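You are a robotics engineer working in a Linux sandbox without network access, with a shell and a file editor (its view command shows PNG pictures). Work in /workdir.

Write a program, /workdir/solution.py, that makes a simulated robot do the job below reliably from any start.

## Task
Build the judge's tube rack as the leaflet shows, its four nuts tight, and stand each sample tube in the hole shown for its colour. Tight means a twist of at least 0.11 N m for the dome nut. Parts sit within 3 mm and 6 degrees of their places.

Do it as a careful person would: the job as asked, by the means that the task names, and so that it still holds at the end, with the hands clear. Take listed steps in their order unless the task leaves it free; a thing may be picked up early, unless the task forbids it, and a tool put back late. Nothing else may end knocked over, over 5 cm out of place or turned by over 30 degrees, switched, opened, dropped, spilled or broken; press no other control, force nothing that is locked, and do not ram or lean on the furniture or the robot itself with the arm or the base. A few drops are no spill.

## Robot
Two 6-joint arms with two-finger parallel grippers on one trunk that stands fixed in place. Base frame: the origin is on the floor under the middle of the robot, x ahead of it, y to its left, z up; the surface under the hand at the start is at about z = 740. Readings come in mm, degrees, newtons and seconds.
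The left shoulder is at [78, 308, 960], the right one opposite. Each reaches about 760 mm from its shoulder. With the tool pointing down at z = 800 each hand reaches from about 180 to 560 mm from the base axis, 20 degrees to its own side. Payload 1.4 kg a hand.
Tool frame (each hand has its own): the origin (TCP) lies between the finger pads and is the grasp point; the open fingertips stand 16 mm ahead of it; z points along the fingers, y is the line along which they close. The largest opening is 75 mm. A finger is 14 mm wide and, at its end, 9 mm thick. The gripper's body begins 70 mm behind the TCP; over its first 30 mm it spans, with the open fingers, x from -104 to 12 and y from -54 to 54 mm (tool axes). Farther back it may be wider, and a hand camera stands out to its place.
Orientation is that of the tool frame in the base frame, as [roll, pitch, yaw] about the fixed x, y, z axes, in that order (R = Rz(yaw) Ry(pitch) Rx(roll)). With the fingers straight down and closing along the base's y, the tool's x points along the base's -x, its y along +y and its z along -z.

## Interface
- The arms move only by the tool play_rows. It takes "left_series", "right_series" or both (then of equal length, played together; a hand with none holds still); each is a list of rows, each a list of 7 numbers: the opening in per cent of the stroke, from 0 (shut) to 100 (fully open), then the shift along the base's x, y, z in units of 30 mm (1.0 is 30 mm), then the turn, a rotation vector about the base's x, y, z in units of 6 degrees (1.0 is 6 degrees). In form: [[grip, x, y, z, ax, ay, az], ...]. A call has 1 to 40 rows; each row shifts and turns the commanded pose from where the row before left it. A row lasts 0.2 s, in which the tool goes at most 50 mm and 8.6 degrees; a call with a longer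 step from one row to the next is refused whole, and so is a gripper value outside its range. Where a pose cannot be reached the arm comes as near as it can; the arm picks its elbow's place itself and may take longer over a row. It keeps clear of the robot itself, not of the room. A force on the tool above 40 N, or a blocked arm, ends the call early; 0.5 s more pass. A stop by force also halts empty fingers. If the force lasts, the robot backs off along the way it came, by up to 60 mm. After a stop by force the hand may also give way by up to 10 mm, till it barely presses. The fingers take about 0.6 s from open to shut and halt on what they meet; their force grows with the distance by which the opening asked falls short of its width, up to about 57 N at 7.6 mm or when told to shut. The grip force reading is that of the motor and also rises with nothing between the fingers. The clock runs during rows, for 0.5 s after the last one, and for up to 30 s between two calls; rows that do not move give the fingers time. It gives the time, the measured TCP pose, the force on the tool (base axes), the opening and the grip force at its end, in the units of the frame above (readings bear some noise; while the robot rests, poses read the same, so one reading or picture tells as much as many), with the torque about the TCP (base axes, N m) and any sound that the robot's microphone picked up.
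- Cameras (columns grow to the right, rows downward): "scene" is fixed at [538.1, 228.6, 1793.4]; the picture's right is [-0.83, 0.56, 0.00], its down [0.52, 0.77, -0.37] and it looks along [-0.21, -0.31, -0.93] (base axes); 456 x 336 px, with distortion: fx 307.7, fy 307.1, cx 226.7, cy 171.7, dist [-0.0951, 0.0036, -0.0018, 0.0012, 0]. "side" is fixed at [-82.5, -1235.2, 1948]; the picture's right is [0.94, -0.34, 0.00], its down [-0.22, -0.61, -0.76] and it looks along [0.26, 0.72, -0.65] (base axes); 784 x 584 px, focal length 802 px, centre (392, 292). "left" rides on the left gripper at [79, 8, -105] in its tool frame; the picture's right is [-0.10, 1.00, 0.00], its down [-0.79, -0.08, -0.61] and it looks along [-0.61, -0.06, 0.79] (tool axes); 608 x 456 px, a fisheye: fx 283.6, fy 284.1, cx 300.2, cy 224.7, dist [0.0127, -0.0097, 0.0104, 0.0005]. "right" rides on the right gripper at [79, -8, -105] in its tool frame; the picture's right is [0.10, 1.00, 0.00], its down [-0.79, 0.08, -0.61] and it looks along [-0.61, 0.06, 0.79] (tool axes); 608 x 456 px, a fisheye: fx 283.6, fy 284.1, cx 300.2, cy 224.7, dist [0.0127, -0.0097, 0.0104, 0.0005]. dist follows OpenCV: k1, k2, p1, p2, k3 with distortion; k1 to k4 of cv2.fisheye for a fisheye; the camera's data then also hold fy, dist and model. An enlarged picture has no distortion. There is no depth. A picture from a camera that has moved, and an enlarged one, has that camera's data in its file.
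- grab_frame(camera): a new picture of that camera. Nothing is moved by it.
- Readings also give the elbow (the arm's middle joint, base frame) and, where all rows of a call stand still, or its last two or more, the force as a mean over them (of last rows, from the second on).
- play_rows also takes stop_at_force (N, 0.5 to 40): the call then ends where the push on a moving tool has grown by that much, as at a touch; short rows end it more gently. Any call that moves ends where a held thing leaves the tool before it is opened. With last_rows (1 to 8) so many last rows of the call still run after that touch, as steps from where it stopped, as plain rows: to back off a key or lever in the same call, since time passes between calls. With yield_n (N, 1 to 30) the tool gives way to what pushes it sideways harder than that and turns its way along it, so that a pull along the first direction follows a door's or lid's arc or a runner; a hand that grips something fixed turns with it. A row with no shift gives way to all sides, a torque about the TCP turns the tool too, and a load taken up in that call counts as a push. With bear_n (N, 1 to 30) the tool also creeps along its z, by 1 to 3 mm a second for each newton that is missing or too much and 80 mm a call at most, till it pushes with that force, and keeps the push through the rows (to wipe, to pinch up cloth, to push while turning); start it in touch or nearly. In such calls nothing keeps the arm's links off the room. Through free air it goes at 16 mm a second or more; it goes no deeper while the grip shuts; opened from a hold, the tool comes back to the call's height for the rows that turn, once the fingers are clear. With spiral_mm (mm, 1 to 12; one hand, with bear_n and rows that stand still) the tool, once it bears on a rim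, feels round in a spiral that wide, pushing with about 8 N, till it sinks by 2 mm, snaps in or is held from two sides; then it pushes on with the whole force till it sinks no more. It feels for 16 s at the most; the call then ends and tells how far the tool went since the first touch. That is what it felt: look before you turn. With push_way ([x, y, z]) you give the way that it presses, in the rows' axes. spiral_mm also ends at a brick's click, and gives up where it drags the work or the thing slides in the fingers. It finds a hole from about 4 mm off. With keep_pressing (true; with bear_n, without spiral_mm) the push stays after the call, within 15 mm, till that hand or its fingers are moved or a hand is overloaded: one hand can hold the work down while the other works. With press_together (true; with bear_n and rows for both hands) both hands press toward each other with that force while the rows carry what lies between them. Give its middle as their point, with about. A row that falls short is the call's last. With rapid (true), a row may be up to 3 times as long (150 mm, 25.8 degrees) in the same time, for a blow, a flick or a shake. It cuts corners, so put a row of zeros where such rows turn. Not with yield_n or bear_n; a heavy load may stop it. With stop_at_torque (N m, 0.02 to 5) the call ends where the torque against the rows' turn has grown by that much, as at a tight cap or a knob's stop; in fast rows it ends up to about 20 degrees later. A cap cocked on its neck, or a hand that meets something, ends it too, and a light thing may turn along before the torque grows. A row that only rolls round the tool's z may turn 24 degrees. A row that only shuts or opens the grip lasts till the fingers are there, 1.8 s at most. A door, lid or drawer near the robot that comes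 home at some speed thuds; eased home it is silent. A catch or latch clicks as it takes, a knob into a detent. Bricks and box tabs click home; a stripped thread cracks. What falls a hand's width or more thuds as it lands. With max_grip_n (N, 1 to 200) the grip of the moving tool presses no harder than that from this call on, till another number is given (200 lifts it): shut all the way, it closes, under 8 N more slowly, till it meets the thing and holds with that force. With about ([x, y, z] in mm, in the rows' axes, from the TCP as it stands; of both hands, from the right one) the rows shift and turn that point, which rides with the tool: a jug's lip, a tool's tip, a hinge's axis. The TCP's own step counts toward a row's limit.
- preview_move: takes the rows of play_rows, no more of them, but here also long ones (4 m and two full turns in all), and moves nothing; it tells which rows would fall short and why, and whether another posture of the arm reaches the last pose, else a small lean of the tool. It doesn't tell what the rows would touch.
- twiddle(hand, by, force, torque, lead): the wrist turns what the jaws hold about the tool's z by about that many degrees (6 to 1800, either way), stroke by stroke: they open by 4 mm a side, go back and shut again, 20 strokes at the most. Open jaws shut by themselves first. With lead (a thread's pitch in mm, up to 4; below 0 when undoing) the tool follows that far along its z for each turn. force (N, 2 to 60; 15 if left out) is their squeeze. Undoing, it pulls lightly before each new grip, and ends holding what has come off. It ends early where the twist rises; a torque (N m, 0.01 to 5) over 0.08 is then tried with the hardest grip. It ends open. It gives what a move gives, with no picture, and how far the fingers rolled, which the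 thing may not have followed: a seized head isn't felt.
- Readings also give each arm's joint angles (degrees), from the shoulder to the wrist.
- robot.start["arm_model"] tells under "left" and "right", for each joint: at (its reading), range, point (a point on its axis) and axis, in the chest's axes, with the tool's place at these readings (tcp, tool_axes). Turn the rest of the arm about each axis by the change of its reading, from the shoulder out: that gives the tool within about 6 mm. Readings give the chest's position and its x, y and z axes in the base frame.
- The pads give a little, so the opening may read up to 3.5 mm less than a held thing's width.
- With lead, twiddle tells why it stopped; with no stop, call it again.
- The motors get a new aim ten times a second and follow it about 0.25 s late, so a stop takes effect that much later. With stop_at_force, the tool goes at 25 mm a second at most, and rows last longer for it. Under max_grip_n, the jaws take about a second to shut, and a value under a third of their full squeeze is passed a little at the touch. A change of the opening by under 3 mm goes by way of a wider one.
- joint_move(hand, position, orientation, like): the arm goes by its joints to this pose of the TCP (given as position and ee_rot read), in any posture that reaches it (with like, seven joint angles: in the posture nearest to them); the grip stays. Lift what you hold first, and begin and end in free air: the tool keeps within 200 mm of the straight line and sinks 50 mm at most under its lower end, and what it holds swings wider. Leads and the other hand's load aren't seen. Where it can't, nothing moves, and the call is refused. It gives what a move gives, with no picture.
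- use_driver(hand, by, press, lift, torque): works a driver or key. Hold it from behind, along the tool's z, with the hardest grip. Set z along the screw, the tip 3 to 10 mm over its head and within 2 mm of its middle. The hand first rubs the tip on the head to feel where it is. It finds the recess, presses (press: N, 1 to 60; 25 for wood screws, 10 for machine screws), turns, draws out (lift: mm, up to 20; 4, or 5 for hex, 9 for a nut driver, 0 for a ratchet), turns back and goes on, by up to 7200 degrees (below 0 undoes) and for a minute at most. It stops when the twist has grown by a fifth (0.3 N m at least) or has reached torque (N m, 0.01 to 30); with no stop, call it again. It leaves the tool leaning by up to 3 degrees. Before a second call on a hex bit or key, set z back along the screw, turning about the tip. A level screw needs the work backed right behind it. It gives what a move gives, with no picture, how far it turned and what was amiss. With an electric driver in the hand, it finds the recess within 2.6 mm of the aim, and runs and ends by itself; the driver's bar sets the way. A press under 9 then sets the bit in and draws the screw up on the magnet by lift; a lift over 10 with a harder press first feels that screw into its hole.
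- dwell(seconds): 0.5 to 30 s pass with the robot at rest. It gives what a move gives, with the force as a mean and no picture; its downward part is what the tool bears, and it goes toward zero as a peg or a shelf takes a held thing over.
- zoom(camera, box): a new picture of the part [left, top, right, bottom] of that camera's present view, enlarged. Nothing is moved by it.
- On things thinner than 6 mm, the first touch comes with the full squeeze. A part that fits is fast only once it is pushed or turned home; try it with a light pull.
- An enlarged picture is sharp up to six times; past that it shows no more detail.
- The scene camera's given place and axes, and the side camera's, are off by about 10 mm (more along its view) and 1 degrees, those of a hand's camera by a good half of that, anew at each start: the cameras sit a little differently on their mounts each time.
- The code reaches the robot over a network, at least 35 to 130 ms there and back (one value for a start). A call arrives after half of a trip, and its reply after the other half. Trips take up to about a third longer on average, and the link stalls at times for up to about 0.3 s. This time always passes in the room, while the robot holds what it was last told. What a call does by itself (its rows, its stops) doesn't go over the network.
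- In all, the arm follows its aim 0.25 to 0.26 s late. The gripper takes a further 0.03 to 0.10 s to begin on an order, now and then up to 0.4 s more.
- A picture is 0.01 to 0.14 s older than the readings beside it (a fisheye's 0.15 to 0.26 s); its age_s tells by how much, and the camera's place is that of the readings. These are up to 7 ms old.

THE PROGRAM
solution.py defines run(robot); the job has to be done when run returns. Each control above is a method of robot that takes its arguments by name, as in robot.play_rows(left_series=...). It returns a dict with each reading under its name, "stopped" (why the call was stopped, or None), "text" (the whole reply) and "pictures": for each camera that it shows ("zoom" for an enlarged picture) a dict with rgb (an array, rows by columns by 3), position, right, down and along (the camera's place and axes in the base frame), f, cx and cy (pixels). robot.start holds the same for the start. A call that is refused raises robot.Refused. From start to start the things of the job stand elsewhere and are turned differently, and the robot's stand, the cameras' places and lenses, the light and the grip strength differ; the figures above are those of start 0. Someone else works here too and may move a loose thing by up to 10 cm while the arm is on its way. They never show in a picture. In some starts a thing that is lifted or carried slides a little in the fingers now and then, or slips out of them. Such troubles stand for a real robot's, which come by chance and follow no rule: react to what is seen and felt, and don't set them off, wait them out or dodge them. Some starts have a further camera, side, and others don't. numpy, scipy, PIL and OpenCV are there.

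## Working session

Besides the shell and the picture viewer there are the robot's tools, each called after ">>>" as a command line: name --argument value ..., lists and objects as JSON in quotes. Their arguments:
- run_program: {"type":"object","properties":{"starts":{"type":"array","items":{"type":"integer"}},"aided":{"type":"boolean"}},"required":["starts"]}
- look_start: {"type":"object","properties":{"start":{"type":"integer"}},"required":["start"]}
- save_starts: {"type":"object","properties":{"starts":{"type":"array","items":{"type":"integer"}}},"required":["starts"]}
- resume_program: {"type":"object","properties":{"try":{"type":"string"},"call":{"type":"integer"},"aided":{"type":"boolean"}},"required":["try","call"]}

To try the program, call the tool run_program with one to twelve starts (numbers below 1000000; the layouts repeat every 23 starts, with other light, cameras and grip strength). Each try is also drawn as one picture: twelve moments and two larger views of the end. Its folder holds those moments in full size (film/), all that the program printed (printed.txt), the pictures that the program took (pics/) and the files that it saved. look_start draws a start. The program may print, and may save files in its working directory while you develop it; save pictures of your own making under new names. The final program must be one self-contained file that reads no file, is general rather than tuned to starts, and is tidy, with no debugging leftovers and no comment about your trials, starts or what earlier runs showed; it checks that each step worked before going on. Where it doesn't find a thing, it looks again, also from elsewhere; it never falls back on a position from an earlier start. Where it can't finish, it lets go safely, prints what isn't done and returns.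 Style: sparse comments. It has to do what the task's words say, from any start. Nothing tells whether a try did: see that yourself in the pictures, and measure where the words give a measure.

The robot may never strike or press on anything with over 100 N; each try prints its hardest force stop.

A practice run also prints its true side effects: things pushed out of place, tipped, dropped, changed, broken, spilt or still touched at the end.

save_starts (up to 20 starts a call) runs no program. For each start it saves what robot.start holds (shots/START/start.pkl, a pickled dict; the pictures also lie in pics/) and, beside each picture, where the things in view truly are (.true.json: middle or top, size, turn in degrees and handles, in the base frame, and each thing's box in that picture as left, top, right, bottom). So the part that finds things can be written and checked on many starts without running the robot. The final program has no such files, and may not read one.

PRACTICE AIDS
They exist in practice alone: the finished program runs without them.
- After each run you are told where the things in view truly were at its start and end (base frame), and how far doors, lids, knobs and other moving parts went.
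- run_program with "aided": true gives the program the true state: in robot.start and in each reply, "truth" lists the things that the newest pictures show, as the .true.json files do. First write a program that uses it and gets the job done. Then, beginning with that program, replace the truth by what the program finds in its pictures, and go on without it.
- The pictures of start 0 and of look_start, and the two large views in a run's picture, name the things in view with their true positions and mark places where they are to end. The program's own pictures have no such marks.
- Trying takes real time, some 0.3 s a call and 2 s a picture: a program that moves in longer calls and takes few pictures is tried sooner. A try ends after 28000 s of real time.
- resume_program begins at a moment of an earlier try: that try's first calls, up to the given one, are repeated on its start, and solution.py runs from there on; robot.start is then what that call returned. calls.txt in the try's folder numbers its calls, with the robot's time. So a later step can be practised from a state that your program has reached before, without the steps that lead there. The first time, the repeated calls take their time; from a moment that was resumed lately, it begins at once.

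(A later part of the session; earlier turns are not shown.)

```bash
cd /workdir && cat src/b_vision.py src/c_hand.py
```

```text
# ---------------------------------------------------------------- pictures

def sample(image, uv):
    points = uv.reshape(-1, uv.shape[-2], 2).astype(np.float32)
    values = [cv2.remap(image, points[i:i + 30000], None, cv2.INTER_LINEAR, borderMode=cv2.BORDER_REPLICATE)
              for i in range(0, len(points), 30000)]
    return np.concatenate(values).reshape(uv.shape[:-1] + image.shape[2:])


def camera_pose(data):
    U, _, V = np.linalg.svd(np.c_[data["right"], data["down"], data["along"]])
    return frame(data["position"], U @ V)


class Picture:
    def __init__(self, data):
        self.rgb = data["rgb"]
        self.grey = self.rgb.astype(np.float32).mean(2)
        self.size = np.array(self.grey.shape[::-1])
        self.focal = np.array([data["f"], data.get("fy", data["f"])])
        self.centre = np.array([data["cx"], data["cy"]])
        self.lens = np.r_[data["dist"][::-1], 1] if data.get("model") == "fisheye" else None
        self.pose = camera_pose(data)
        self.free = np.zeros(self.grey.shape, np.uint8)
        self.free[3:-3, 3:-3] = 1
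        if self.lens is not None:
            self.free &= cv2.circle(np.zeros_like(self.free), np.int32(self.centre), 300, 1, -1)

    def pixels(self, P):
        """Pixels of points given in the camera's axes."""
        if self.lens is None:
            return P[..., :2] / np.maximum(P[..., 2:], 1) * self.focal + self.centre
        r = np.maximum(np.hypot(P[..., 0], P[..., 1]), 1e-9)
        angle = np.arctan2(r, P[..., 2])
        return P[..., :2] * (angle * np.polyval(self.lens, angle ** 2) / r)[..., None] * self.focal + self.centre

    def project(self, P):
        return self.pixels(apply(inv(self.pose), P))

    def rays(self, uv):
        x = (np.asarray(uv, float) - self.centre) / self.focal
        if self.lens is None:
            local = unit(np.concatenate([x, np.ones_like(x[..., :1])], -1))
        else:
            r = angle = np.maximum(norm(x, axis=-1, keepdims=True), 1e-9)
            for _ in range(5):
                angle = r / np.polyval(self.lens, angle ** 2)
            local = np.concatenate([x * np.sin(angle) / r, np.cos(angle)], -1)
        return local @ self.pose[:3, :3].T

    def at_height(self, uv, z):
        rays = self.rays(uv)
        return self.pose[:3, 3] + rays * (z - self.pose[2, 3]) / np.minimum(rays[..., 2:], -1e-3)

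    def shows(self, uv):
        u = np.clip(np.round(uv), 0, self.size - 1).astype(int)
        return self.free[u[..., 1], u[..., 0]] > 0

    def scale(self, point):
        """Pixels to the millimetre at a point."""
        d = point - self.pose[:3, 3]
        return self.focal[0] / (norm(d) if self.lens is not None else max(d @ self.pose[:3, 2], 1))

    def hide(self, points):
        uv = np.clip(self.project(points), -5000, 5000)
        cv2.fillConvexPoly(self.free, cv2.convexHull(np.int32(np.round(uv))), 0)

    def slopes(self, blur, floor):
        """Directions of the brightness gradient, shortened where it is weak."""
        soft = cv2.GaussianBlur(self.grey, (0, 0), blur)
        g = np.dstack([cv2.Sobel(soft, cv2.CV_32F, 1, 0), cv2.Sobel(soft, cv2.CV_32F, 0, 1)]) * (blur * 2.5 / 8)
        return g / np.sqrt(np.sum(g * g, 2, keepdims=True) + floor ** 2)


# ---------------------------------------------------------------- outlines
# An outline gives, for the camera's place in the thing's axes, one row for each point of a visible
# edge: the point, the edge's direction, the way outward, and +1 / -1 / 0 for brighter / darker /
# either on that side.

def edge(points, along, outward, sign=0):
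    points = np.asarray(points, float).reshape(-1, 3)
    rows = np.empty((len(points), 10))
    rows[:, :3], rows[:, 3:6], rows[:, 6:9], rows[:, 9] = points, along, outward, sign
    return rows


def line_edge(a, b, outward, sign=0, spacing=3.0):
    a, b = np.array(a, float), np.array(b, float)
    n = max(2, round(norm(b - a) / spacing))
    return edge(a + np.outer((np.arange(n) + 0.5) / n, b - a), unit(b - a), outward, sign)


def circle_edge(centre, radius, count, sign=0):
    a = (np.arange(count) + 0.5) * 2 * np.pi / count
    out = np.c_[np.cos(a), np.sin(a), 0 * a]
    return edge(centre + out * abs(radius), cross(EZ, out), out * np.sign(radius), sign)


def faces_camera(rows, camera):
    return np.sum((camera - rows[:, :3]) * rows[:, 6:9], 1) > 0


def rectangle_edge(x, y, z, sign, spacing=3.0):
    return np.vstack([line_edge((s * x, 1 - y, z), (s * x, y - 1, z), s * EX, sign, spacing) for s in (1, -1)]
                     + [line_edge((1 - x, s * y, z), (x - 1, s * y, z), s * EY, sign, spacing) for s in (1, -1)])


def slab_outline(rows, camera, thickness):
    rows = rows.copy()
    rows[faces_camera(rows, camera), 2] -= thickness
    return rows


def side_edges(camera, centre, radius, low, high, sign=0, spacing=1.5):
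    """The two sides of an upright cylinder."""
    d = (camera - centre) * (1, 1, 0)
    if norm(d) < 1.5 * radius:
        return np.zeros((0, 10))
    spread = np.arccos(radius / norm(d))
    outs = [turn(EZ * s * spread) @ unit(d) for s in (1, -1)]
    return np.vstack([line_edge(centre + radius * out + EZ * low, centre + radius * out + EZ * high, out, sign, spacing)
                      for out in outs])


RODS = grid((-63.0, 63.0), (-19.0, 19.0), (0.0,))
HOLES = grid((-32.0, 0.0, 32.0), (-14.5, 14.5), (0.0,))
BASE_TOP, ROD_TIP, PLATE_TOP = TABLE + 11, 68.0, TABLE + 18
SLAB = rectangle_edge(74, 29, 0, 1)
PLATE = np.vstack([SLAB] + [circle_edge(c, -9, 16, 1) for c in HOLES] + [circle_edge(c, -3.25, 8, 1) for c in RODS])
FINGER = np.array([(8.47, 15.64, -35.65), (7.72, 6.88, -12.58), (6.69, 2.73, 16.08), (5.68, 0.22, 16.47),
                   (-6.44, -0.19, 14.01), (-36.08, 1.0, -21.25)])


def plate_outline(camera):
    return slab_outline(PLATE, camera, 4)


def label_outline(camera):
    rows = line_edge((-29, -29, -2), (29, -29, -2), EY, -1, 2)
    if camera[1] > -29:
        rows[:, 2] = 0
    return rows


def base_outline(camera):
    rim = slab_outline(SLAB, camera, 8)
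    rim = rim[(rim[:, 1] > -28) | (abs(rim[:, 0]) > 42)]
    rods = [side_edges(camera, c, 2.45, 2, ROD_TIP - 2, 0, 6) for c in RODS]
    return np.vstack([rim, label_outline(camera)] + rods)


def finger_outline(opening):
    rows = []
    for s in (1, -1):
        corners = (FINGER + (0, opening / 2, 0)) * (1, s, 1)
        for a, b, outward, spacing in zip(corners, corners[1:], (EY * s, EY * s, EZ, -EY * s, -EY * s), (3, 3, 1.3, 3, 4)):
            rows.append(line_edge(a + 0.1 * (b - a), b + 0.1 * (a - b), outward, 1, spacing))
    return np.vstack(rows)


# ---------------------------------------------------------------- fitting outlines to a picture

def lay_over(picture, pose, rows):
    """Pixels and outward pixel normals of an outline's points."""
    M = inv(picture.pose) @ pose
    uv, ahead, out = picture.pixels(apply(M, rows[:, :3] + 0.05 * np.array([0 * rows[:, :3], rows[:, 3:6], rows[:, 6:9]])))
    normals = unit((ahead - uv)[:, ::-1] * (1, -1))
    return uv, normals * np.where(np.sum(normals * (out - uv), 1) < 0, -1, 1)[:, None]


def seen_from(picture, pose, outline):
    return outline(apply(inv(pose), picture.pose[:3, 3]))


def agreement(slopes, uv, normals, signs):
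    g = sample(slopes, uv)
    across = np.sum(g * normals, -1)
    along = abs(g[..., 0] * normals[:, 1] - g[..., 1] * normals[:, 0])
    return np.where(signs == 0, abs(across), across * signs) - 0.7 * along


def support(picture, pose, outline, blur=1.0, floor=4.0):
    """How well the picture's edges bear an outline out (1 at best), and the share of it that is in view."""
    rows = seen_from(picture, pose, outline)
    uv, normals = lay_over(picture, pose, rows)
    shown = picture.shows(uv)
    if shown.sum() < 8:
        return 0.0, 0.0
    near = uv + normals * np.array([-0.6, 0, 0.6])[:, None, None] * blur
    return agreement(picture.slopes(blur, floor), near, normals, rows[:, 9]).max(0)[shown].mean(), shown.mean()


def slide(picture, poses, outline, reach, blur, floor=4.0):
    """The best of some poses once shifted across the view by up to reach (mm), and its score."""
    slopes = picture.slopes(blur, floor) * picture.free[..., None]
    best = (-1.0, poses[0])
    for pose in poses:
        rows = seen_from(picture, pose, outline)
        rows = rows[::max(1, len(rows) // 90)]
        uv, normals = lay_over(picture, pose, rows)
        n = int(reach * picture.scale(pose[:3, 3]) / blur / 1.3) + 1
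        shifts = grid(*[np.arange(-n, n + 1) * blur * 1.3] * 2)
        scores = agreement(slopes, uv + shifts[:, None], normals, rows[:, 9]).mean(1)
        if scores.max() > best[0]:
            middle = apply(pose, rows[:, :3].mean(0))
            ray = picture.rays(picture.project(middle) + shifts[scores.argmax()])
            best = (scores.max(), shifted(pose, picture.pose[:3, 3] + ray * norm(middle - picture.pose[:3, 3]) - middle))
    return best[1], best[0]


def find_edges(picture, uv, normals, signs, window):
    s = np.arange(-window - 1.5, window + 1.51, 0.5)
    line = uv[:, None] + normals[:, None] * s[:, None]
    sideways = normals[:, None, ::-1] * (1, -1)
    profile = sum(sample(picture.grey, line + sideways * k) for k in (-1, 0, 1)) / 3
    rise = profile[:, 3:] - profile[:, :-3]
    rise = np.where(signs[:, None] == 0, abs(rise), rise * signs[:, None])
    s = (s[3:] + s[:-3]) / 2
    left, here, right = rise[:, :-2], rise[:, 1:-1], rise[:, 2:]
    peaks = np.where((here >= left) & (here > right), np.sqrt(np.maximum(here, 0)), 0) * np.exp(-(s[1:-1] / window) ** 2)
    pick = (np.arange(len(uv)), peaks.argmax(1))
    left, here, right = left[pick], here[pick], right[pick]
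    offset = s[1:-1][pick[1]] + 0.25 * (left - right) / np.minimum(left - 2 * here + right, -1e-6)
    strength = np.where(peaks[pick] > 0, here ** 2 / (here ** 2 + 25), 0)
    return np.where(strength > 0, offset, 0), strength * picture.shows(uv)


def fit(picture, pose, outline, spread, window, expected=None):
    """Draws an outline onto the picture's edges.

    spread tells how far each of the pose's six freedoms (own axes) may stray from the expected pose.
    Returns the pose and what the picture alone tells about these freedoms, as an information matrix.
    """
    expected = pose if expected is None else expected
    prior = 1 / np.maximum(np.array(spread, float) * (1, 1, 1, DEG, DEG, DEG), 1e-5) ** 2
    least = 1.6 if picture.lens is not None else 2.2
    information = np.zeros((6, 6))
    for window in np.geomspace(max(window, least), least, 5):
        rows = seen_from(picture, pose, outline)
        uv, normals = lay_over(picture, pose, rows)
        offsets, strength = find_edges(picture, uv, normals, rows[:, 9], window)
        P = rows[:, :3]
        nudged = picture.pixels(apply(inv(picture.pose) @ pose, P + 0.05 * np.eye(3)[:, None]))
        gradient = np.sum((nudged - uv) * normals, -1).T / 0.05
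        J = np.hstack([gradient, cross(P, gradient)])
        strayed, x = unstep(inv(expected) @ pose), np.zeros(6)
        for width in (window, window / 2, window / 3, window / 3):
            weights = strength / (1 + ((offsets - J @ x) / width) ** 2) ** 2 / (0.45 * window) ** 2
            information = J.T @ (J * weights[:, None])
            x = np.linalg.solve(information + np.diag(prior), J.T @ (weights * offsets) - prior * strayed)
        pose = pose @ step(x)
    return pose, information


# ---------------------------------------------------------------- moving one arm

STROKE = 75.0


class Trouble(Exception):
    """A step did not work as planned."""


def between(A, B, t):
    return frame(A[:3, 3] + (B[:3, 3] - A[:3, 3]) * t, turn(turn_vector(B[:3, :3] @ A[:3, :3].T) * t) @ A[:3, :3])


def apart(A, B):
    return norm(A[:3, 3] - B[:3, 3]), norm(turn_vector(A[:3, :3].T @ B[:3, :3]))


def eased(count):
    """Shares of a way, for rows that set off and arrive gently."""
    steps = np.minimum(1, np.minimum(np.arange(1, count + 3) / 2, np.arange(count + 2, 0, -1) / 3))
    return np.cumsum(steps) / steps.sum()


class Hand:
    def __init__(self, robot, name):
        self.robot, self.name = robot, name
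        self.side = 1 if name == "left" else -1
        self.root = np.array([60.0, 300 * self.side, 960])
        mount = frame((79.2, 7.7 * self.side, -104.7), turn(EZ * (90 + 5.6 * self.side) * DEG) @ turn(-EX * 37.75 * DEG))
        self.model = ArmModel(self.root, mount)
        self.slack = np.zeros(6)
        self.grip = STROKE
        self.read(robot.start)
        self.aim = self.reading

    def read(self, reply):
        def value(key):
            return np.array(reply[f"{self.name}_{key}"], float)
        self.reply = reply
        self.reading = frame(value("position"), Rotation.from_euler("xyz", value("ee_rot"), degrees=True).as_matrix())
        self.q = joints_for(self.root, self.reading)[0]
        self.opening, self.force = float(value("opening")), value("contact_force")

    @property
    def tool(self):
        return self.model.tool(self.q, self.slack)

    def joints(self, M):
        q = self.model.solve(M, self.slack)
        if q is None or joint_room(q) < 0:
            raise Trouble("a pose is out of reach")
        return q

    def as_read(self, q):
        return chain(self.root, q)[6]

    def rows(self, poses):
        return {self.name + "_series": [
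            [float(v) for v in (100 * self.grip / STROKE, *(B[:3, 3] - A[:3, 3]) / 30,
                                *turn_vector(B[:3, :3] @ A[:3, :3].T) / (6 * DEG))]
            for A, B in zip([self.aim] + poses, poses)]}

    def play(self, poses, still=0, **options):
        """Plays commanded poses, given as they would be read. Returns why the arm stopped, if it did."""
        poses = poses + [poses[-1] if poses else self.aim] * still
        for first in range(0, len(poses), 40):
            batch = poses[first:first + 40]
            self.read(self.robot.play_rows(**self.rows(batch), **options))
            for moved in np.diff([joints_for(self.root, M)[0] for M in [self.aim] + batch], axis=0):
                self.slack = np.clip(self.slack + moved / (0.25 * DEG), -1, 1)
            stopped = self.reply["stopped"] or ("out of reach" if "out of reach" in self.reply["text"] else None)
            self.aim = self.reading if stopped or options.keys() & {"bear_n", "yield_n"} else batch[-1]
            if stopped:
                return stopped
        return None

    def route(self, waypoints, pace):
        """Commanded poses that lead through joint angles."""
        corners = [joints_for(self.root, self.aim)[0]] + list(waypoints)
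        poses = []
        for a, b in zip(corners, corners[1:]):
            trial = [self.as_read(a + (b - a) * t) for t in np.linspace(0, 1, 9)]
            length, angle = 8 * np.max([apart(A, B) for A, B in zip(trial, trial[1:])], 0)
            if length > 0.5 or angle > 0.1 * DEG:
                count = int(max(length / pace, angle / min(8 * DEG, pace * 0.2 * DEG))) + 1
                poses += [self.as_read(a + (b - a) * t) for t in eased(count)]
        return poses

    def can_play(self, poses):
        sparse = poses[::-1][::len(poses) // 40 + 1][::-1]
        return not poses or "short" not in self.robot.preview_move(**self.rows(sparse))["text"]

    def swing(self, waypoints, pace=45.0, still=2):
        return self.play(self.route(waypoints, pace), still)

    def line(self, goal, pace, still, **options):
        length, angle = apart(self.aim, goal)
        count = int(max(length / pace, angle / min(8 * DEG, pace * 0.4 * DEG))) + 1
        shares = eased(count) if length > 6 else np.arange(1, count + 1) / count
        return self.play([between(self.aim, goal, t) for t in shares], still, **options)

    def glide(self, M, pace=25.0, still=1, **options):
        """Moves straight to a true pose."""
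        return self.line(self.as_read(self.joints(M)), pace, still, **options)

    def onward(self, M, pace=10.0, still=1, **options):
        """Moves straight to a true pose, keeping the lead that the command has over the arm."""
        goal = self.as_read(self.joints(M))
        ahead = frame(self.aim[:3, 3] + goal[:3, 3] - self.reading[:3, 3], goal[:3, :3] @ self.reading[:3, :3].T @ self.aim[:3, :3])
        return self.line(ahead, pace, still, **options)

    def feel(self, M, force=10):
        """Moves straight toward a pose till something is in the way. Returns the distance left."""
        left = np.inf
        while self.onward(M, 10, stop_at_force=force):
            before, left = left, apart(self.tool, M)[0]
            if before - left < 1.2:
                return left
        return 0.0

    def trim(self, M, tolerance=0.5, tries=3):
        for _ in range(tries):
            length, angle = apart(self.tool, M)
            if length < tolerance and angle < 0.5 * DEG:
                break
            self.onward(M)

    def fingers(self, opening, force=None, still=2):
        self.grip = float(np.clip(opening, 0, STROKE))
        self.play([], still, **({} if force is None else {"max_grip_n": force}))

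    def picture(self, data):
        picture = Picture(data)
        picture.q, picture.causes = self.q, self.model.causes(self.q, self.slack)
        picture.hand, picture.opening = self, self.opening
        picture.tool = self.tool
        picture.pose = picture.tool @ self.model.mount
        return picture

    def look(self):
        return self.picture(self.robot.grab_frame(camera=self.name)["pictures"][self.name])

    def zoom(self, uv, size):
        left, top = np.clip(np.round(uv - size / 2), 0, np.array([608, 456]) - size)
        box = [int(v) for v in (left, top, left + size, top + size)]
        return self.picture(self.robot.zoom(camera=self.name, box=box)["pictures"]["zoom"])
```

```bash
cd /workdir && cat src/d_room.py src/e_calib.py
```

```text
# ---------------------------------------------------------------- room to move

def box_points(low, high, spacing):
    points = grid(*[np.linspace(a, b, int((b - a) / spacing) + 2) for a, b in zip(low, high)])
    return points[np.any((points == low) | (points == high), 1)]


def finger_points():
    rows = []
    for z in np.r_[16:-20:-2.5, -20:-70:-5]:
        back = np.interp(z, (-58, 14), (-104, -6.5))
        front = np.interp(z, (-70, -36, 16), (12, 8.5, 7))
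        thick = np.interp(z, (-62, 16), (29, 6))
        rows.append(box_points((back, 0, z), (front, thick, z), 3.5 if z > -20 else 7))
    return np.unique(np.vstack(rows), axis=0)


FINGER_POINTS = finger_points()
CAMERA_POINTS = apply(frame((92, 0, -120), turn(-EY * 37.75 * DEG)), box_points((-12, -20, -12), (12, 20, 12), 5))
BODY_POINTS = np.vstack([box_points((-104, -54, -100), (12, 54, -70), 9), box_points((-80, -38, -170), (-8, 38, -100), 14),
                         box_points((-10, -12, -138), (80, 12, -118), 8), CAMERA_POINTS])
WRIST_POINTS = box_points((-100, -36, -30), (40, 36, 110), 18)
FOREARM_POINTS = box_points((-95, -42, 0), (-20, 42, 280), 22)


def hand_points(opening):
    finger = FINGER_POINTS + (0, opening / 2, 0)
    return np.vstack([finger, finger * (1, -1, 1)])


def arm_points(hand, q, opening, load=None):
    """Points on the fingers, and on the rest of hand and forearm with what the hand holds."""
    frames = hand.model.frames(q, np.zeros((4, 6)))
    rest = [apply(frames[6], BODY_POINTS), apply(frames[3], WRIST_POINTS), apply(frames[2], FOREARM_POINTS)]
    if load is not None:
        rest.append(apply(frames[6], load))
    return apply(frames[6], hand_points(opening)), np.vstack(rest)


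class Relief:
    """How high things stand over each spot of the table."""
    CELL, CORNER, SHAPE = 2.0, np.array([-120.0, -800.0]), (800, 600)

    def __init__(self):
        self.z = np.full(self.SHAPE, TABLE, np.float32)
        self.widened = {}
        self.block(grid((-100, 158), (-440, 440)), 900)

    def cells(self, points):
        return (np.asarray(points)[..., :2] - self.CORNER) / self.CELL

    def block(self, points, top):
        cover = np.zeros(self.SHAPE, np.uint8)
        cv2.fillConvexPoly(cover, cv2.convexHull(np.int32(np.round(self.cells(points) * 16))), 1, shift=4)
        np.maximum(self.z, np.float32(top), out=self.z, where=cover > 0)

    def post(self, centre, radius, top):
        self.block(circle_edge(np.r_[centre[:2], 0], radius, 16), top)

    def height(self, points, margin=0):
        if margin not in self.widened:
            n = 2 * round(margin / self.CELL) + 1
            self.widened[margin] = cv2.dilate(self.z, cv2.getStructuringElement(cv2.MORPH_ELLIPSE, (n, n)))
        i = np.clip(np.round(self.cells(points)), 0, np.array(self.SHAPE[::-1]) - 1).astype(int)
        return self.widened[margin][i[..., 1], i[..., 0]]

    def headroom(self, points, margin):
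        return np.min(points[:, 2] - self.height(points, margin))


MARGINS = (14, 6, 2, 0)


def clearance(hand, q, relief, opening, load=None):
    """The widest of the margins that the arm keeps to all around it, or -1."""
    fingers, rest = arm_points(hand, q, opening, load)
    if q[2] > 130 * DEG:
        local = apply(inv(chain(hand.root, q)[1]), rest[:len(BODY_POINTS)])
        if np.hypot(local[:, 0], local[:, 1]).min() < 58:
            return -1
    for margin in MARGINS:
        if relief.headroom(fingers, margin) > 0.5 + 0.8 * margin * (margin > 6) and \
                relief.headroom(rest, margin + 4 * (margin < 6)) > 3 + 0.8 * margin * (margin > 6):
            return margin
    return -1


def ways(hand, goal, relief, opening, load=None):
    """Yields lists of waypoints that lead clear to the goal's joint angles, the simplest first."""
    start, known = hand.q, {}
    ends = [(hand.as_read(q)[:3, 3], min(2, clearance(hand, q, relief, opening, load))) for q in (start, goal)]

    def free(a, b):
        key = (a.tobytes(), b.tobytes())
        if key not in known:
            count = int(abs(b - a) @ (500, 500, 400, 250, 200, 120) / 22) + 2
            known[key] = all(roomy(a + (b - a) * t) for t in sorted(np.linspace(0, 1, count), key=lambda t: abs(t - 0.5)))
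        return known[key]

    def roomy(q):
        tip = hand.as_read(q)[:3, 3]
        needed = min([MARGINS[0]] + [margin for place, margin in ends if norm(tip - place) < 45])
        return joint_room(q) > 0 and clearance(hand, q, relief, opening, load) >= needed

    def lifted(q, angle):
        return q - np.array([0, 1, -0.3, 0, 0, 0]) * angle * DEG

    lifts = sorted(itertools.product((0, 6, 12, 20, 32), repeat=2), key=lambda pair: sum(pair) + max(pair))
    tucked = np.array([0, -5, 105, 60, 0, 0]) * DEG
    for detour in (0, 1, 2):
        for first, last in lifts:
            a, b = lifted(start, first), lifted(goal, last)
            middle = [[], [(a + b) / 4 + np.r_[(a + b)[0] / 4, tucked[1:] / 2]],
                      [np.r_[a[0], tucked[1:]], np.r_[b[0], tucked[1:]]]][detour]
            path = [start, a] + middle + [b, goal]
            if all(free(p, q) for p, q in zip(path, path[1:])):
                yield path[1:]


def travel(hand, M, relief, load=None, pace=45.0):
    """Takes the hand through free air to a true pose."""
    for path in itertools.islice(ways(hand, hand.joints(M), relief, max(hand.grip, hand.opening), load), 6):
        poses = hand.route(path, pace)
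        if hand.can_play(poses):
            if hand.play(poses, 2):
                raise Trouble("the arm was stopped on its way")
            if apart(hand.aim, hand.reading)[0] > 6:
                hand.aim = hand.reading
            return
    raise Trouble("there is no clear way")


# ---------------------------------------------------------------- calibration

class Thing:
    def __init__(self, kind, pose, outline=None):
        self.kind, self.pose, self.outline = kind, pose, outline

    @property
    def place(self):
        return self.pose[:3, 3]


def mask_hand(picture):
    """Marks the parts of a picture that the hand itself covers."""
    for s in (1, -1):
        finger = (FINGER_POINTS[::5] + (0, picture.opening / 2 - 1.5, 0)) * (1, s, 1)
        picture.hide(apply(picture.tool, finger))
    picture.hide(apply(picture.tool, box_points((-104, -54, -100), (16, 54, -62), 20)))
    return picture


class Calibration:
    """Fits both arms' models, and the places of some flat landmarks, to all sightings so far."""

    def __init__(self, hands):
        self.hands, self.marks, self.sightings = hands, [], []

    def add(self, picture, mark, pose, information):
        """Notes a landmark, or with None the hand's own fingers, as fitted to a picture."""
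        if mark is not None and mark not in self.marks:
            self.marks.append(mark)
        seen = inv(picture.pose) @ pose
        shake = np.diag(np.repeat([0.35, 0.07 * DEG] if mark else [0.1, 0.03 * DEG], 3)) @ adjoint(inv(seen)).T
        doubt = 2 * inv(information + np.diag([1e-4] * 3 + [1.0] * 3)) + shake.T @ shake
        self.sightings.append((picture.hand, picture.q, picture.causes, mark, seen, np.linalg.cholesky(inv(doubt)).T))

    def solve(self, rounds=3):
        size = 132 + 3 * len(self.marks)
        for _ in range(rounds):
            scaled = np.concatenate([hand.model.scaled for hand in self.hands])
            H = np.diag(np.r_[np.ones(132), np.tile([1e-4, 1e-4, 1.0], len(self.marks))])
            g = np.r_[scaled, np.zeros(size - 132)]
            self.misfits, cameras = [], {}
            for hand, q, causes, mark, seen, weights in self.sightings:
                J, first = np.zeros((6, size)), 66 * self.hands.index(hand)
                if mark is None:
                    expected, motion = inv(hand.model.mount), np.eye(66)[36:42] * hand.model.spread
                else:
                    if id(causes) not in cameras:
                        cameras[id(causes)] = hand.model.camera(q, causes)
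                    camera, motion = cameras[id(causes)]
                    expected, column = inv(camera) @ mark.pose, 132 + 3 * self.marks.index(mark)
                    J[:, column:column + 3] = np.eye(6)[:, [0, 1, 5]]
                J[:, first:first + 66] = -adjoint(inv(expected)) @ motion
                J, r = weights @ J, weights @ unstep(inv(seen) @ expected)
                self.misfits.append(norm(r))
                trust = 1 / max(1, norm(r) / 4)
                H += trust * J.T @ J
                g += trust * J.T @ r
            x, self.H = -np.linalg.solve(H, g), H
            for i, hand in enumerate(self.hands):
                hand.model.set(hand.model.scaled + x[66 * i:66 * i + 66])
            for mark, (dx, dy, spin) in zip(self.marks, x[132:].reshape(-1, 3)):
                mark.pose = mark.pose @ flat((dx, dy, 0), spin)

    def fingers(self, pictures):
        """Finds the open fingers in pictures whose background differs."""
        hand, picture = pictures[0].hand, copy.copy(pictures[0])
        picture.grey = np.percentile([p.grey for p in pictures], 75, axis=0).astype(np.float32)
        picture.free, picture.pose = np.ones_like(picture.free), hand.model.mount
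        rows = finger_outline(np.mean([p.opening for p in pictures]))
        trials = [frame(picture.pose[:3, 2] * depth) for depth in range(-15, 16, 5)]
        pose, _ = slide(picture, trials, lambda camera: rows, 18, 1.5)
        pose, information = fit(picture, pose, lambda camera: rows, (8, 8, 10, 0.5, 0.5, 0.5), 5)
        picture.hand = hand
        self.add(picture, None, pose, information)
```

```bash
cd /workdir && cat dev/x_common.py dev/T.py dev/build.py dev/x_survey.py dev/t_cal.py dev/tab.py dev/lay.py dev/mont.py; python3 dev/tab.py
```

```text
import pickle, time
np.set_printoptions(precision=2, suppress=True, linewidth=160)
def truths(r, name):
    t = r['truth']; out = {}
    for v in (t.values() if isinstance(t, dict) else [t]):
        for o in (v['things'] if isinstance(v, dict) else v):
            if name in o['name']: out[tuple(o['centre'])] = o
    return list(out.values())
def save_state(name, hands, **more):
    pickle.dump(dict(hands=[{k: v for k, v in h.__dict__.items() if k not in ('robot', 'model')} | {'scaled': h.model.scaled} for h in hands], **more), open(name, 'wb'))
def load_state(name, robot):
    d = pickle.load(open(name, 'rb')); hands = [Hand(robot, n) for n in ('left', 'right')]
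    for h, s in zip(hands, d['hands']):
        s = dict(s); h.model.set(s.pop('scaled')); h.__dict__.update(s)
    return hands, d
def slim(p):
    return dict(rgb=p.rgb, focal=p.focal, centre=p.centre, lens=p.lens, pose=p.pose, q=p.q, causes=p.causes, hand=p.hand.name, opening=p.opening, tool=p.tool)
def fat(d, hands=None):
    data = dict(rgb=d['rgb'], f=d['focal'][0], fy=d['focal'][1], cx=d['centre'][0], cy=d['centre'][1], position=d['pose'][:3, 3], right=d['pose'][:3, 0], down=d['pose'][:3, 1], along=d['pose'][:3, 2])
    if d['lens'] is not None: data.update(model='fisheye', dist=d['lens'][:4][::-1])
    p = Picture(data); p.q, p.causes, p.opening, p.tool = d['q'], d['causes'], d['opening'], d['tool']
    if hands:
        p.hand = hands[d['hand'] == 'right']; p.tool = p.hand.model.frames(p.q, p.causes)[6]; p.pose = p.tool @ p.hand.model.mount
    return p
def draw(p, items, scale=1):
    im = cv2.resize(p.rgb[:, :, ::-1], None, fx=scale, fy=scale, interpolation=cv2.INTER_CUBIC)
    for pose, outline in items:
        rows = seen_from(p, pose, outline)
        if not len(rows): continue
        uv, _ = lay_over(p, pose, rows)
        for u, ok in zip(uv, p.shows(uv)):
            cv2.circle(im, np.int32(np.clip((u + .5) * scale - .5, -999, 9999) * 16), 12, (0, 0, 255) if ok else (255, 200, 0), -1, cv2.LINE_AA, 4)
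    return im
LOG = []
def note(tag, p):
    LOG.append(slim(p) | dict(tag=tag)); pickle.dump(LOG, open('log.pkl', 'wb')); return p
def say(tag, h):
    r = h.reply; n = h.name
    print(tag, 't%.0f' % r['time'], h.tool[:3, 3].round(1), 'F', h.force, 'M', r[n + '_moment'], 'op', h.opening, r[n + '_grip_force'], r['stopped'] or '')
def refit(h, pose, outline, tag='fit', spread=(8, 8, 3, .7, .7, 3), window=5):
    h.play([], 1); f = mask_hand(note(tag, h.look()))
    new, info = fit(f, pose, outline, spread, window)
    print(tag, unstep(inv(pose) @ new) / (1, 1, 1, DEG, DEG, DEG), np.round(support(f, new, outline), 2)); return new, f
def basic_relief(st):
    r = Relief()
    for k, M in st['marks']:
        r.block(apply(M, SLAB[:, :3]), M[2, 3])
        if k == 'base':
            for c in RODS: r.post(apply(M, c), 3, 819)
    r.block(grid((270, 410), (-265, -100)), 860); r.block(grid((730, 1000), (-60, 390)), 1050)
    return r
exec(open('/workdir/dev/S.py').read()); exec(open('/workdir/dev/x_common.py').read())
from mont import mont
class FakeRobot:
    def __init__(s,n): s.start=pickle.load(open(f'/workdir/shots/{n%23}/start.pkl','rb'))
def fake_hands(n=0):
    r=FakeRobot(n); return [Hand(r,x) for x in ('left','right')]
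import glob,sys,os
os.chdir('/workdir')
s=''.join(open(f).read() for f in sorted(glob.glob('src/*.py')))
open('dev/S.py','w').write(s)
for t in sys.argv[1:]: s+='\n\n'+open(t).read()
open('solution.py','w').write(s)
SURVEY = [((300, 380, 975), 10, 5), ((380, 360, 1010), 10, 35), ((400, 130, 1010), -15, 35), ((330, 100, 975), -20, 5)]

def study_views(hand, marks, count, rng):
    probe = hand.look(); mask_hand(probe)
    places = np.array([m.place for m in marks]); found = []
    for _ in range(3000):
        M = frame((rng.uniform(230, 580), hand.side * rng.uniform(-150, 450), rng.uniform(925, 1010)))
        d = places[rng.integers(len(places))] - M[:3, 3]
        M[:3, :3] = facing(np.arctan2(d[1], d[0]) + rng.uniform(-1.2, 1.2), rng.uniform(-15, 55) * DEG, rng.uniform(-0.7, 0.7))
        q, short = hand.model.guess(M)
        if short > -8 or joint_room(q) < 12 * DEG: continue
        probe.pose = M @ hand.model.mount
        near = norm(places - probe.pose[:3, 3], axis=1) < 430
        shown = [probe.shows(probe.project(apply(m.pose, RODS * 1.3))).all() for m in marks]
        if np.sum(near & shown) < 1: continue
        P = np.vstack(arm_points(hand, q, 75))
        if P[:, 2].min() < 905 or P[:, 0].max() > 630 or (P[:, 1] * hand.side).min() < -230 or P[P[:, 0] < 190, 2].min(initial=2000) < 940: continue
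        found.append(q)
    found = np.array(found); chosen = [hand.q]
    for _ in range(count):
        chosen.append(found[norm((found[:, None] - chosen) * (1.5, 1.5, 1, 1, 1, 0.6), axis=2).min(1).argmax()])
    order = [chosen.pop(0)]
    while chosen:
        order.append(chosen.pop(int(norm(np.array(chosen) - order[-1], axis=1).argmin())))
    print(len(found), 'views')
    return order[1:]

def run(robot):
    hands = [Hand(robot, n) for n in ('left', 'right')]
    marks = [Thing('plate', flat((*t['centre'][:2], PLATE_TOP), t['yaw'] * DEG), plate_outline) for t in truths(robot.start, 'plate')]
    marks += [Thing('base', flat((*t['centre'][:2], BASE_TOP), t['yaw'] * DEG), base_outline) for t in truths(robot.start, 'rack base')]
    park = lambda h: h.joints(frame((270, 470 * h.side, 990), facing(h.side * 30 * DEG)))
    for h in hands: h.swing([park(h)])
    log = []; rng = np.random.default_rng(0)
    for h in hands:
        for (x, y, z), heading, lean in SURVEY:
            s = h.swing([h.joints(frame((x, y * h.side, z), facing(heading * h.side * DEG, lean * DEG)))])
            if s: print(s)
            p = h.look(); log.append(slim(p) | dict(aim=h.aim, reading=h.reading, kind='survey', truth=None))
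        for q in study_views(h, marks, 12, rng):
            s = h.swing([q])
            if s: print(s)
            r = robot.grab_frame(camera=h.name); p = h.picture(r['pictures'][h.name])
            log.append(slim(p) | dict(aim=h.aim, reading=h.reading, kind='study', given=camera_pose(r['pictures'][h.name]), truth=r.get('truth')))
        h.swing([park(h)])
    pickle.dump(dict(log=log, marks=[(m.kind, m.pose) for m in marks], truth=robot.start['truth']), open('log.pkl', 'wb'))
    save_state('state.pkl', hands)
from T import *
import sys
def sight(cal,p,m,reach,show):
    if support(p,m.pose,m.outline)[1]<0.8 or norm(m.place-p.pose[:3,3])>520: return
    poses=[m.pose]
    if reach>15:
        eye=p.pose[:3,3]; poses=[shifted(m.pose@flat((0,0,0),a*DEG),(m.place-eye)*k) for a in (-5,0,5) for k in (-.05,0,.05)]
    pose,sc=slide(p,poses,m.outline,reach,1.5)
    pose,info=fit(p,pose,m.outline,(15,15,15,4,4,4),4)
    s,sh=support(p,pose,m.outline)
    show.append((pose,m.outline,s))
    if s>0.5: cal.add(p,m,pose,info)
for n in map(int,sys.argv[1:]):
    D=pickle.load(open(f'../runs/009_start{n}/log.pkl','rb')); hands=fake_hands(); cal=Calibration(hands)
    marks=[Thing(k,M,plate_outline if k=='plate' else base_outline) for k,M in D['marks']]; t0=time.time(); ims=[]
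    for h in hands:
        L=[d for d in D['log'] if d['hand']==h.name]
        cal.fingers([fat(d,hands) for d in L]); cal.solve()
        sc=[]
        for i,d in enumerate(L[2:]+L[:2]):
            p=mask_hand(fat(d,hands)); show=[]
            for m in marks: sight(cal,p,m,45 if sum(s[0] is h for s in cal.sightings)<8 else 12,show)
            cal.solve(2); sc+=[s[2] for s in show]; ims.append(draw(p,[s[:2] for s in show if s[2]>.5]))
        print(n,h.name,'support',np.sort(sc).round(2)[::2]); print('   off',h.model.offsets/DEG,'mount',(h.model.scaled*h.model.spread)[36:39],'|x|',norm(h.model.scaled).round(1))
    cal.solve(5); print('  misfit',np.percentile(cal.misfits,(25,50,75,90,100)),len(cal.misfits),'t',round(time.time()-t0,1))
    print('  marks',[ (m.place-M[:3,3])[:2] for m,(k,M) in zip(marks,D['marks'])])
    C=inv(cal.H)
    for i,h in enumerate(hands):
        for pos,hd,ln in (((350,0,830),-40,0),((330,350,750),10,0),((700,200,750),-9,52)):
            q=h.joints(frame((pos[0],pos[1]*h.side,pos[2]),facing(hd*h.side*DEG,ln*DEG))); cam,J=h.model.camera(q,h.model.causes(q,np.zeros(6)))
            J[:,36:42]=0; T_=cam@inv(h.model.mount); A=np.kron(np.eye(2),T_[:3,:3])@adjoint(h.model.mount)@J
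            sd=np.sqrt(np.diag(A@C[66*i:66*i+66,66*i:66*i+66]@A.T)); print('    ',h.name,pos,sd[:3],sd[3:]/DEG)
    mont(ims[::2],4,f'm{n}.png',0.8)
    pickle.dump([h.model.scaled for h in hands],open(f'scaled{n}.pkl','wb'))
    A=np.array([M[:2,3] for k,M in D['marks']]); B=np.array([m.place[:2] for m in marks]); a=np.mean([wrap(yaw_of(m.pose)-yaw_of(M)) for m,(k,M) in zip(marks,D['marks'])])
    a=np.arctan2(np.sum(np.cross(A-A.mean(0),B-B.mean(0))),np.sum((A-A.mean(0))*(B-B.mean(0))))
    G=flat((*B.mean(0),0),a)@flat((*-A.mean(0),0))
    st=pickle.load(open(f'../runs/009_start{n}/state.pkl','rb'))
    for s,h in zip(st['hands'],hands): s['scaled']=h.model.scaled
    st.update(G=G,marks=[(m.kind,m.pose) for m in marks],truth=D['truth']); pickle.dump(st,open(f'state{n}.pkl','wb'))
import json,glob,pickle
for s in range(23):
    T={}
    for f in glob.glob(f'shots/{s}/pics/*.true.json'):
        for t in json.load(open(f))['things']:
            T[(t['name'],tuple(t['centre']))]=t
    st=pickle.load(open(f'shots/{s}/start.pkl','rb'))
    print('---',s,st['left_position'],st['right_position'],st['chest position'], list(st['pictures']))
    d={}
    for (n,c),t in T.items(): d.setdefault(n,[]).append(f"({c[0]:.0f},{c[1]:.0f},{t['foot_top_z'][0]:.0f}|{t['yaw']:.0f})" if 'spacer' not in n else f"({c[0]:.0f},{c[1]:.0f},{t['foot_top_z'][0]:.0f})")
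    for n in d: 
        if 'tube' not in n or 'yellow' in n: print('  ',n,' '.join(d[n]))
import json,glob,numpy as np
def layout(s):
    T={}
    for f in glob.glob(f'/workdir/shots/{s}/pics/*.true.json'):
        for t in json.load(open(f))['things']: T[(t['name'],tuple(t['centre']))]=t
    return list(T.values())
import sys, cv2, numpy as np
def mont(files, cols, out, scale=1.0):
    ims=[cv2.imread(f) if isinstance(f,str) else f for f in files]
    ims=[i for i in ims if i is not None]
    if scale!=1: ims=[cv2.resize(i,None,fx=scale,fy=scale,interpolation=cv2.INTER_CUBIC if scale>1 else cv2.INTER_AREA) for i in ims]
    h=max(i.shape[0] for i in ims); w=max(i.shape[1] for i in ims)
    rows=(len(ims)+cols-1)//cols
    M=np.zeros((rows*h,cols*w,3),np.uint8)
    for k,i in enumerate(ims):
        r,c=divmod(k,cols); M[r*h:r*h+i.shape[0],c*w:c*w+i.shape[1]]=i
    cv2.imwrite(out,M)
if __name__=='__main__':
    mont(sys.argv[4:],int(sys.argv[2]),sys.argv[1],float(sys.argv[3]))
--- 0 [291.7, 415.1, 973.6] [298.9, -258.0, 1011.5] [0.1, -0.0, 960.1] ['scene', 'right', 'left', 'side']
   rack base (318,-94,740|54)
   short spacer (239,337,740) (445,308,740) (469,249,748) (281,55,740)
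   long spacer (251,13,740) (265,93,740) (401,233,748) (582,71,740)
   holed acrylic plate (454,-120,754|-99) (543,-134,754|-99)
   yellow-capped sample tube (380,-282,746|-65)
--- 1 [303.6, 140.4, 975.2] [310.3, -125.8, 975.3] [-0.1, 0.0, 960.1] ['scene', 'right', 'left', 'side']
   rack base (352,1,740|-148)
   short spacer (483,324,748) (601,416,740) (313,214,740) (675,289,740)
   long spacer (293,168,740) (317,287,740) (396,205,748) (618,201,740)
   holed acrylic plate (508,63,754|-92) (598,60,754|-92)
   yellow-capped sample tube (346,-136,746|-68)
--- 2 [247.3, 472.1, 1017.9] [269.3, -445.7, 974.0] [0.1, -0.0, 960.0] ['scene', 'right', 'left', 'side']
   rack base (704,-208,740|99)
   short spacer (557,101,740) (666,162,740) (352,11,740) (526,366,748)
   long spacer (667,78,740) (324,288,740) (346,255,740) (633,267,740)
   holed acrylic plate (570,-11,754|-102) (658,-30,754|-102)
   yellow-capped sample tube (466,-110,746|-106)
--- 3 [293.6, 407.2, 972.1] [304.1, -250.0, 975.4] [0.0, -0.0, 959.9] ['scene', 'right', 'left', 'side']
   rack base (395,-150,740|174)
   short spacer (373,41,740) (588,199,740) (316,-4,740) (317,108,740)
   long spacer (338,191,740) (608,32,740) (699,92,740) (677,47,740)
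   holed acrylic plate (526,-65,754|-92) (616,-68,754|-92)
   yellow-capped sample tube (442,-276,746|-107)
--- 4 [293.1, 411.8, 974.1] [217.8, -502.9, 1027.7] [-0.1, 0.0, 959.8] ['scene', 'right', 'left', 'side']
   rack base (450,-150,740|96)
   short spacer (496,154,748) (765,114,740) (468,-36,740) (534,401,740)
   long spacer (516,206,748) (540,71,740) (673,224,740) (490,41,740)
   holed acrylic plate (614,-58,754|-91) (704,-59,754|-91)
   yellow-capped sample tube (614,-261,746|-78)
--- 5 [265.0, 67.2, 975.3] [334.1, -210.9, 975.1] [0.0, -0.1, 960.0] ['scene', 'right', 'left', 'side']
   rack base (405,-133,740|-5)
   short spacer (560,-57,740) (357,19,740) (348,213,740) (644,160,740)
   long spacer (335,77,740) (717,34,740) (532,174,748) (524,-44,740)
   holed acrylic plate (575,-196,754|-110) (660,-227,754|-110)
   yellow-capped sample tube (460,-238,746|-97)
--- 6 [268.4, 453.0, 975.0] [300.3, -146.5, 975.5] [0.1, -0.0, 960.1] ['scene', 'right', 'left', 'side']
   rack base (466,-94,740|92)
   short spacer (542,340,740) (480,282,748) (386,79,740) (579,55,740)
   long spacer (535,59,740) (723,277,740) (502,19,740) (684,132,740)
   holed acrylic plate (573,-74,754|-86) (663,-68,754|-86)
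   yellow-capped sample tube (420,-273,746|-102)
--- 7 [318.0, 101.6, 975.3] [339.1, -201.9, 975.4] [0.1, -0.1, 960.0] ['scene', 'right', 'left', 'side']
   rack base (622,-178,740|-91)
   short spacer (327,-3,740) (417,325,748) (604,93,740) (445,285,748)
   long spacer (350,142,740) (621,24,740) (490,404,740) (689,49,740)
   holed acrylic plate (429,4,754|-81) (518,18,754|-81)
   yellow-capped sample tube (407,-164,746|-66)
--- 8 [344.6, 194.0, 975.4] [266.1, -62.8, 974.9] [-0.2, 0.0, 960.0] ['scene', 'right', 'left', 'side']
   rack base (335,39,740|-50)
   short spacer (470,363,748) (293,165,740) (373,150,740) (234,372,740)
   long spacer (568,152,740) (260,301,740) (467,547,740) (350,203,740)
   holed acrylic plate (477,53,754|-99) (566,38,754|-99)
   yellow-capped sample tube (410,-125,746|-80)
--- 9 [253.8, 465.6, 1019.2] [311.5, -121.7, 1004.0] [0.0, 0.1, 960.1] ['scene', 'right', 'left', 'side']
   rack base (416,-36,740|-179)
   short spacer (721,212,740) (374,205,740) (550,-138,740) (390,273,740)
   long spacer (339,394,740) (534,41,740) (408,82,740) (489,281,748)
   holed acrylic plate (597,-6,754|-81) (686,8,754|-81)
   yellow-capped sample tube (461,-203,746|-121)
--- 10 [273.6, 190.6, 1027.6] [256.4, -93.1, 1012.9] [-0.1, -0.2, 960.0] ['scene', 'right', 'left', 'side']
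   rack base (415,47,740|-94)
   short spacer (606,254,740) (344,-12,740) (535,65,740) (349,131,740)
   long spacer (459,438,740) (505,366,748) (599,213,740) (295,-38,740)
   holed acrylic plate (505,-57,754|-88) (595,-53,754|-88)
   yellow-capped sample tube (387,-181,746|-74)
--- 11 [317.1, 104.9, 975.4] [295.5, -155.5, 975.2] [0.0, 0.0, 960.1] ['scene', 'right', 'left', 'side']
   rack base (361,-54,740|-179)
   short spacer (335,17,740) (439,369,740) (606,111,740) (333,-167,740)
   long spacer (394,18,740) (657,78,740) (343,90,740) (350,302,740)
   holed acrylic plate (512,-19,754|-100) (600,-35,754|-100)
   yellow-capped sample tube (541,-255,746|-114)
--- 12 [291.6, 415.7, 972.8] [339.1, -200.8, 975.6] [-0.1, 0.0, 959.8] ['scene', 'right', 'left', 'side']
   rack base (476,-115,740|-75)
   short spacer (723,148,740) (395,6,740) (652,144,740) (738,93,740)
   long spacer (416,98,740) (440,37,740) (599,51,748) (680,-14,740)
   holed acrylic plate (642,-135,754|-105) (729,-158,754|-105)
   yellow-capped sample tube (458,-331,746|-97)
--- 13 [289.6, 419.2, 1005.5] [323.9, -271.6, 975.1] [0.1, -0.0, 960.0] ['scene', 'right', 'left', 'side']
   rack base (413,-125,740|29)
   short spacer (580,342,740) (451,63,740) (585,85,738) (574,-227,740)
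   long spacer (349,263,740) (619,256,740) (755,36,740) (358,205,740)
   holed acrylic plate (574,-20,754|-97) (663,-30,754|-97)
   yellow-capped sample tube (490,-301,746|-118)
--- 14 [302.4, 390.7, 972.6] [288.3, -270.2, 975.2] [-0.0, 0.0, 960.0] ['scene', 'right', 'left', 'side']
   rack base (576,-339,740|-38)
   short spacer (593,57,740) (401,315,740) (307,324,740) (513,84,740)
   long spacer (553,133,740) (401,281,740) (293,40,740) (621,14,740)
   holed acrylic plate (434,-75,754|-107) (520,-101,754|-107)
   yellow-capped sample tube (393,-282,746|-109)
--- 15 [286.4, 422.8, 972.1] [227.7, -494.5, 975.4] [-0.1, 0.1, 960.0] ['scene', 'right', 'left', 'side']
   rack base (466,-448,740|28)
   short spacer (355,187,740) (658,-75,740) (655,99,740) (355,124,740)
   long spacer (499,31,740) (481,356,740) (496,243,748) (505,201,748)
   holed acrylic plate (512,-70,754|-94) (601,-77,754|-94)
   yellow-capped sample tube (514,-218,746|-53)
--- 16 [291.0, 411.8, 972.7] [308.2, -246.6, 1015.7] [0.2, 0.1, 960.0] ['scene', 'right', 'left', 'side']
   rack base (665,-182,740|105)
   short spacer (473,-24,740) (495,238,748) (489,381,748) (656,250,740)
   long spacer (335,168,740) (412,45,740) (617,289,740) (400,112,740)
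   holed acrylic plate (586,65,754|-100) (675,50,754|-100)
   yellow-capped sample tube (454,-178,746|-101)
--- 17 [303.1, 138.9, 975.2] [304.8, -136.8, 975.3] [-0.0, 0.1, 959.8] ['scene', 'right', 'left', 'side']
   rack base (361,-53,740|-105)
   short spacer (299,333,740) (455,169,748) (614,273,740) (667,127,740)
   long spacer (655,89,740) (284,234,740) (536,101,740) (437,320,738)
   holed acrylic plate (494,-21,754|-103) (582,-41,754|-103)
   yellow-capped sample tube (442,-245,746|-62)
--- 18 [339.3, 272.2, 975.2] [272.4, -19.6, 975.7] [0.1, 0.1, 960.1] ['scene', 'right', 'left', 'side']
   rack base (331,187,740|-2)
   short spacer (268,322,740) (402,251,748) (397,64,740) (385,105,740)
   long spacer (611,344,740) (464,485,740) (270,58,740) (386,-32,740)
   holed acrylic plate (469,115,754|-80) (558,131,754|-80)
   yellow-capped sample tube (351,-130,746|-84)
--- 19 [253.7, 475.8, 975.5] [270.1, -452.7, 1001.7] [-0.0, 0.0, 960.1] ['scene', 'right', 'left', 'side']
   rack base (349,-119,740|97)
   short spacer (591,242,740) (448,261,740) (414,102,740) (611,390,740)
   long spacer (375,118,740) (582,296,740) (398,508,740) (424,165,740)
   holed acrylic plate (555,8,754|-74) (641,33,754|-74)
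   yellow-capped sample tube (549,-154,746|-114)
--- 20 [296.8, 296.2, 975.1] [306.6, -375.5, 971.9] [0.1, 0.0, 960.1] ['scene', 'right', 'left', 'side']
   rack base (386,123,740|-86)
   short spacer (693,215,740) (572,374,740) (319,348,740) (345,290,740)
   long spacer (462,122,740) (603,364,740) (521,185,740) (360,451,740)
   holed acrylic plate (531,68,754|-95) (621,59,754|-95)
   yellow-capped sample tube (353,-90,746|-84)
--- 21 [307.4, 130.0, 975.7] [334.6, -209.4, 975.2] [-0.0, 0.1, 959.9] ['scene', 'right', 'left', 'side']
   rack base (326,-66,740|56)
   short spacer (653,257,740) (336,200,740) (577,220,740) (652,128,740)
   long spacer (417,290,748) (277,317,740) (425,75,740) (515,-93,740)
   holed acrylic plate (510,28,754|-102) (598,9,754|-102)
   yellow-capped sample tube (506,-159,746|-99)
--- 22 [310.4, 122.6, 1001.8] [301.8, -142.7, 975.1] [-0.2, -0.0, 960.0] ['scene', 'right', 'left', 'side']
   rack base (620,-152,740|-164)
   short spacer (642,131,740) (571,114,740) (691,56,740) (468,-77,740)
   long spacer (431,241,748) (441,70,740) (428,-11,740) (281,246,740)
   holed acrylic plate (520,5,754|-90) (610,5,754|-90)
   yellow-capped sample tube (440,-142,746|-68)
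```

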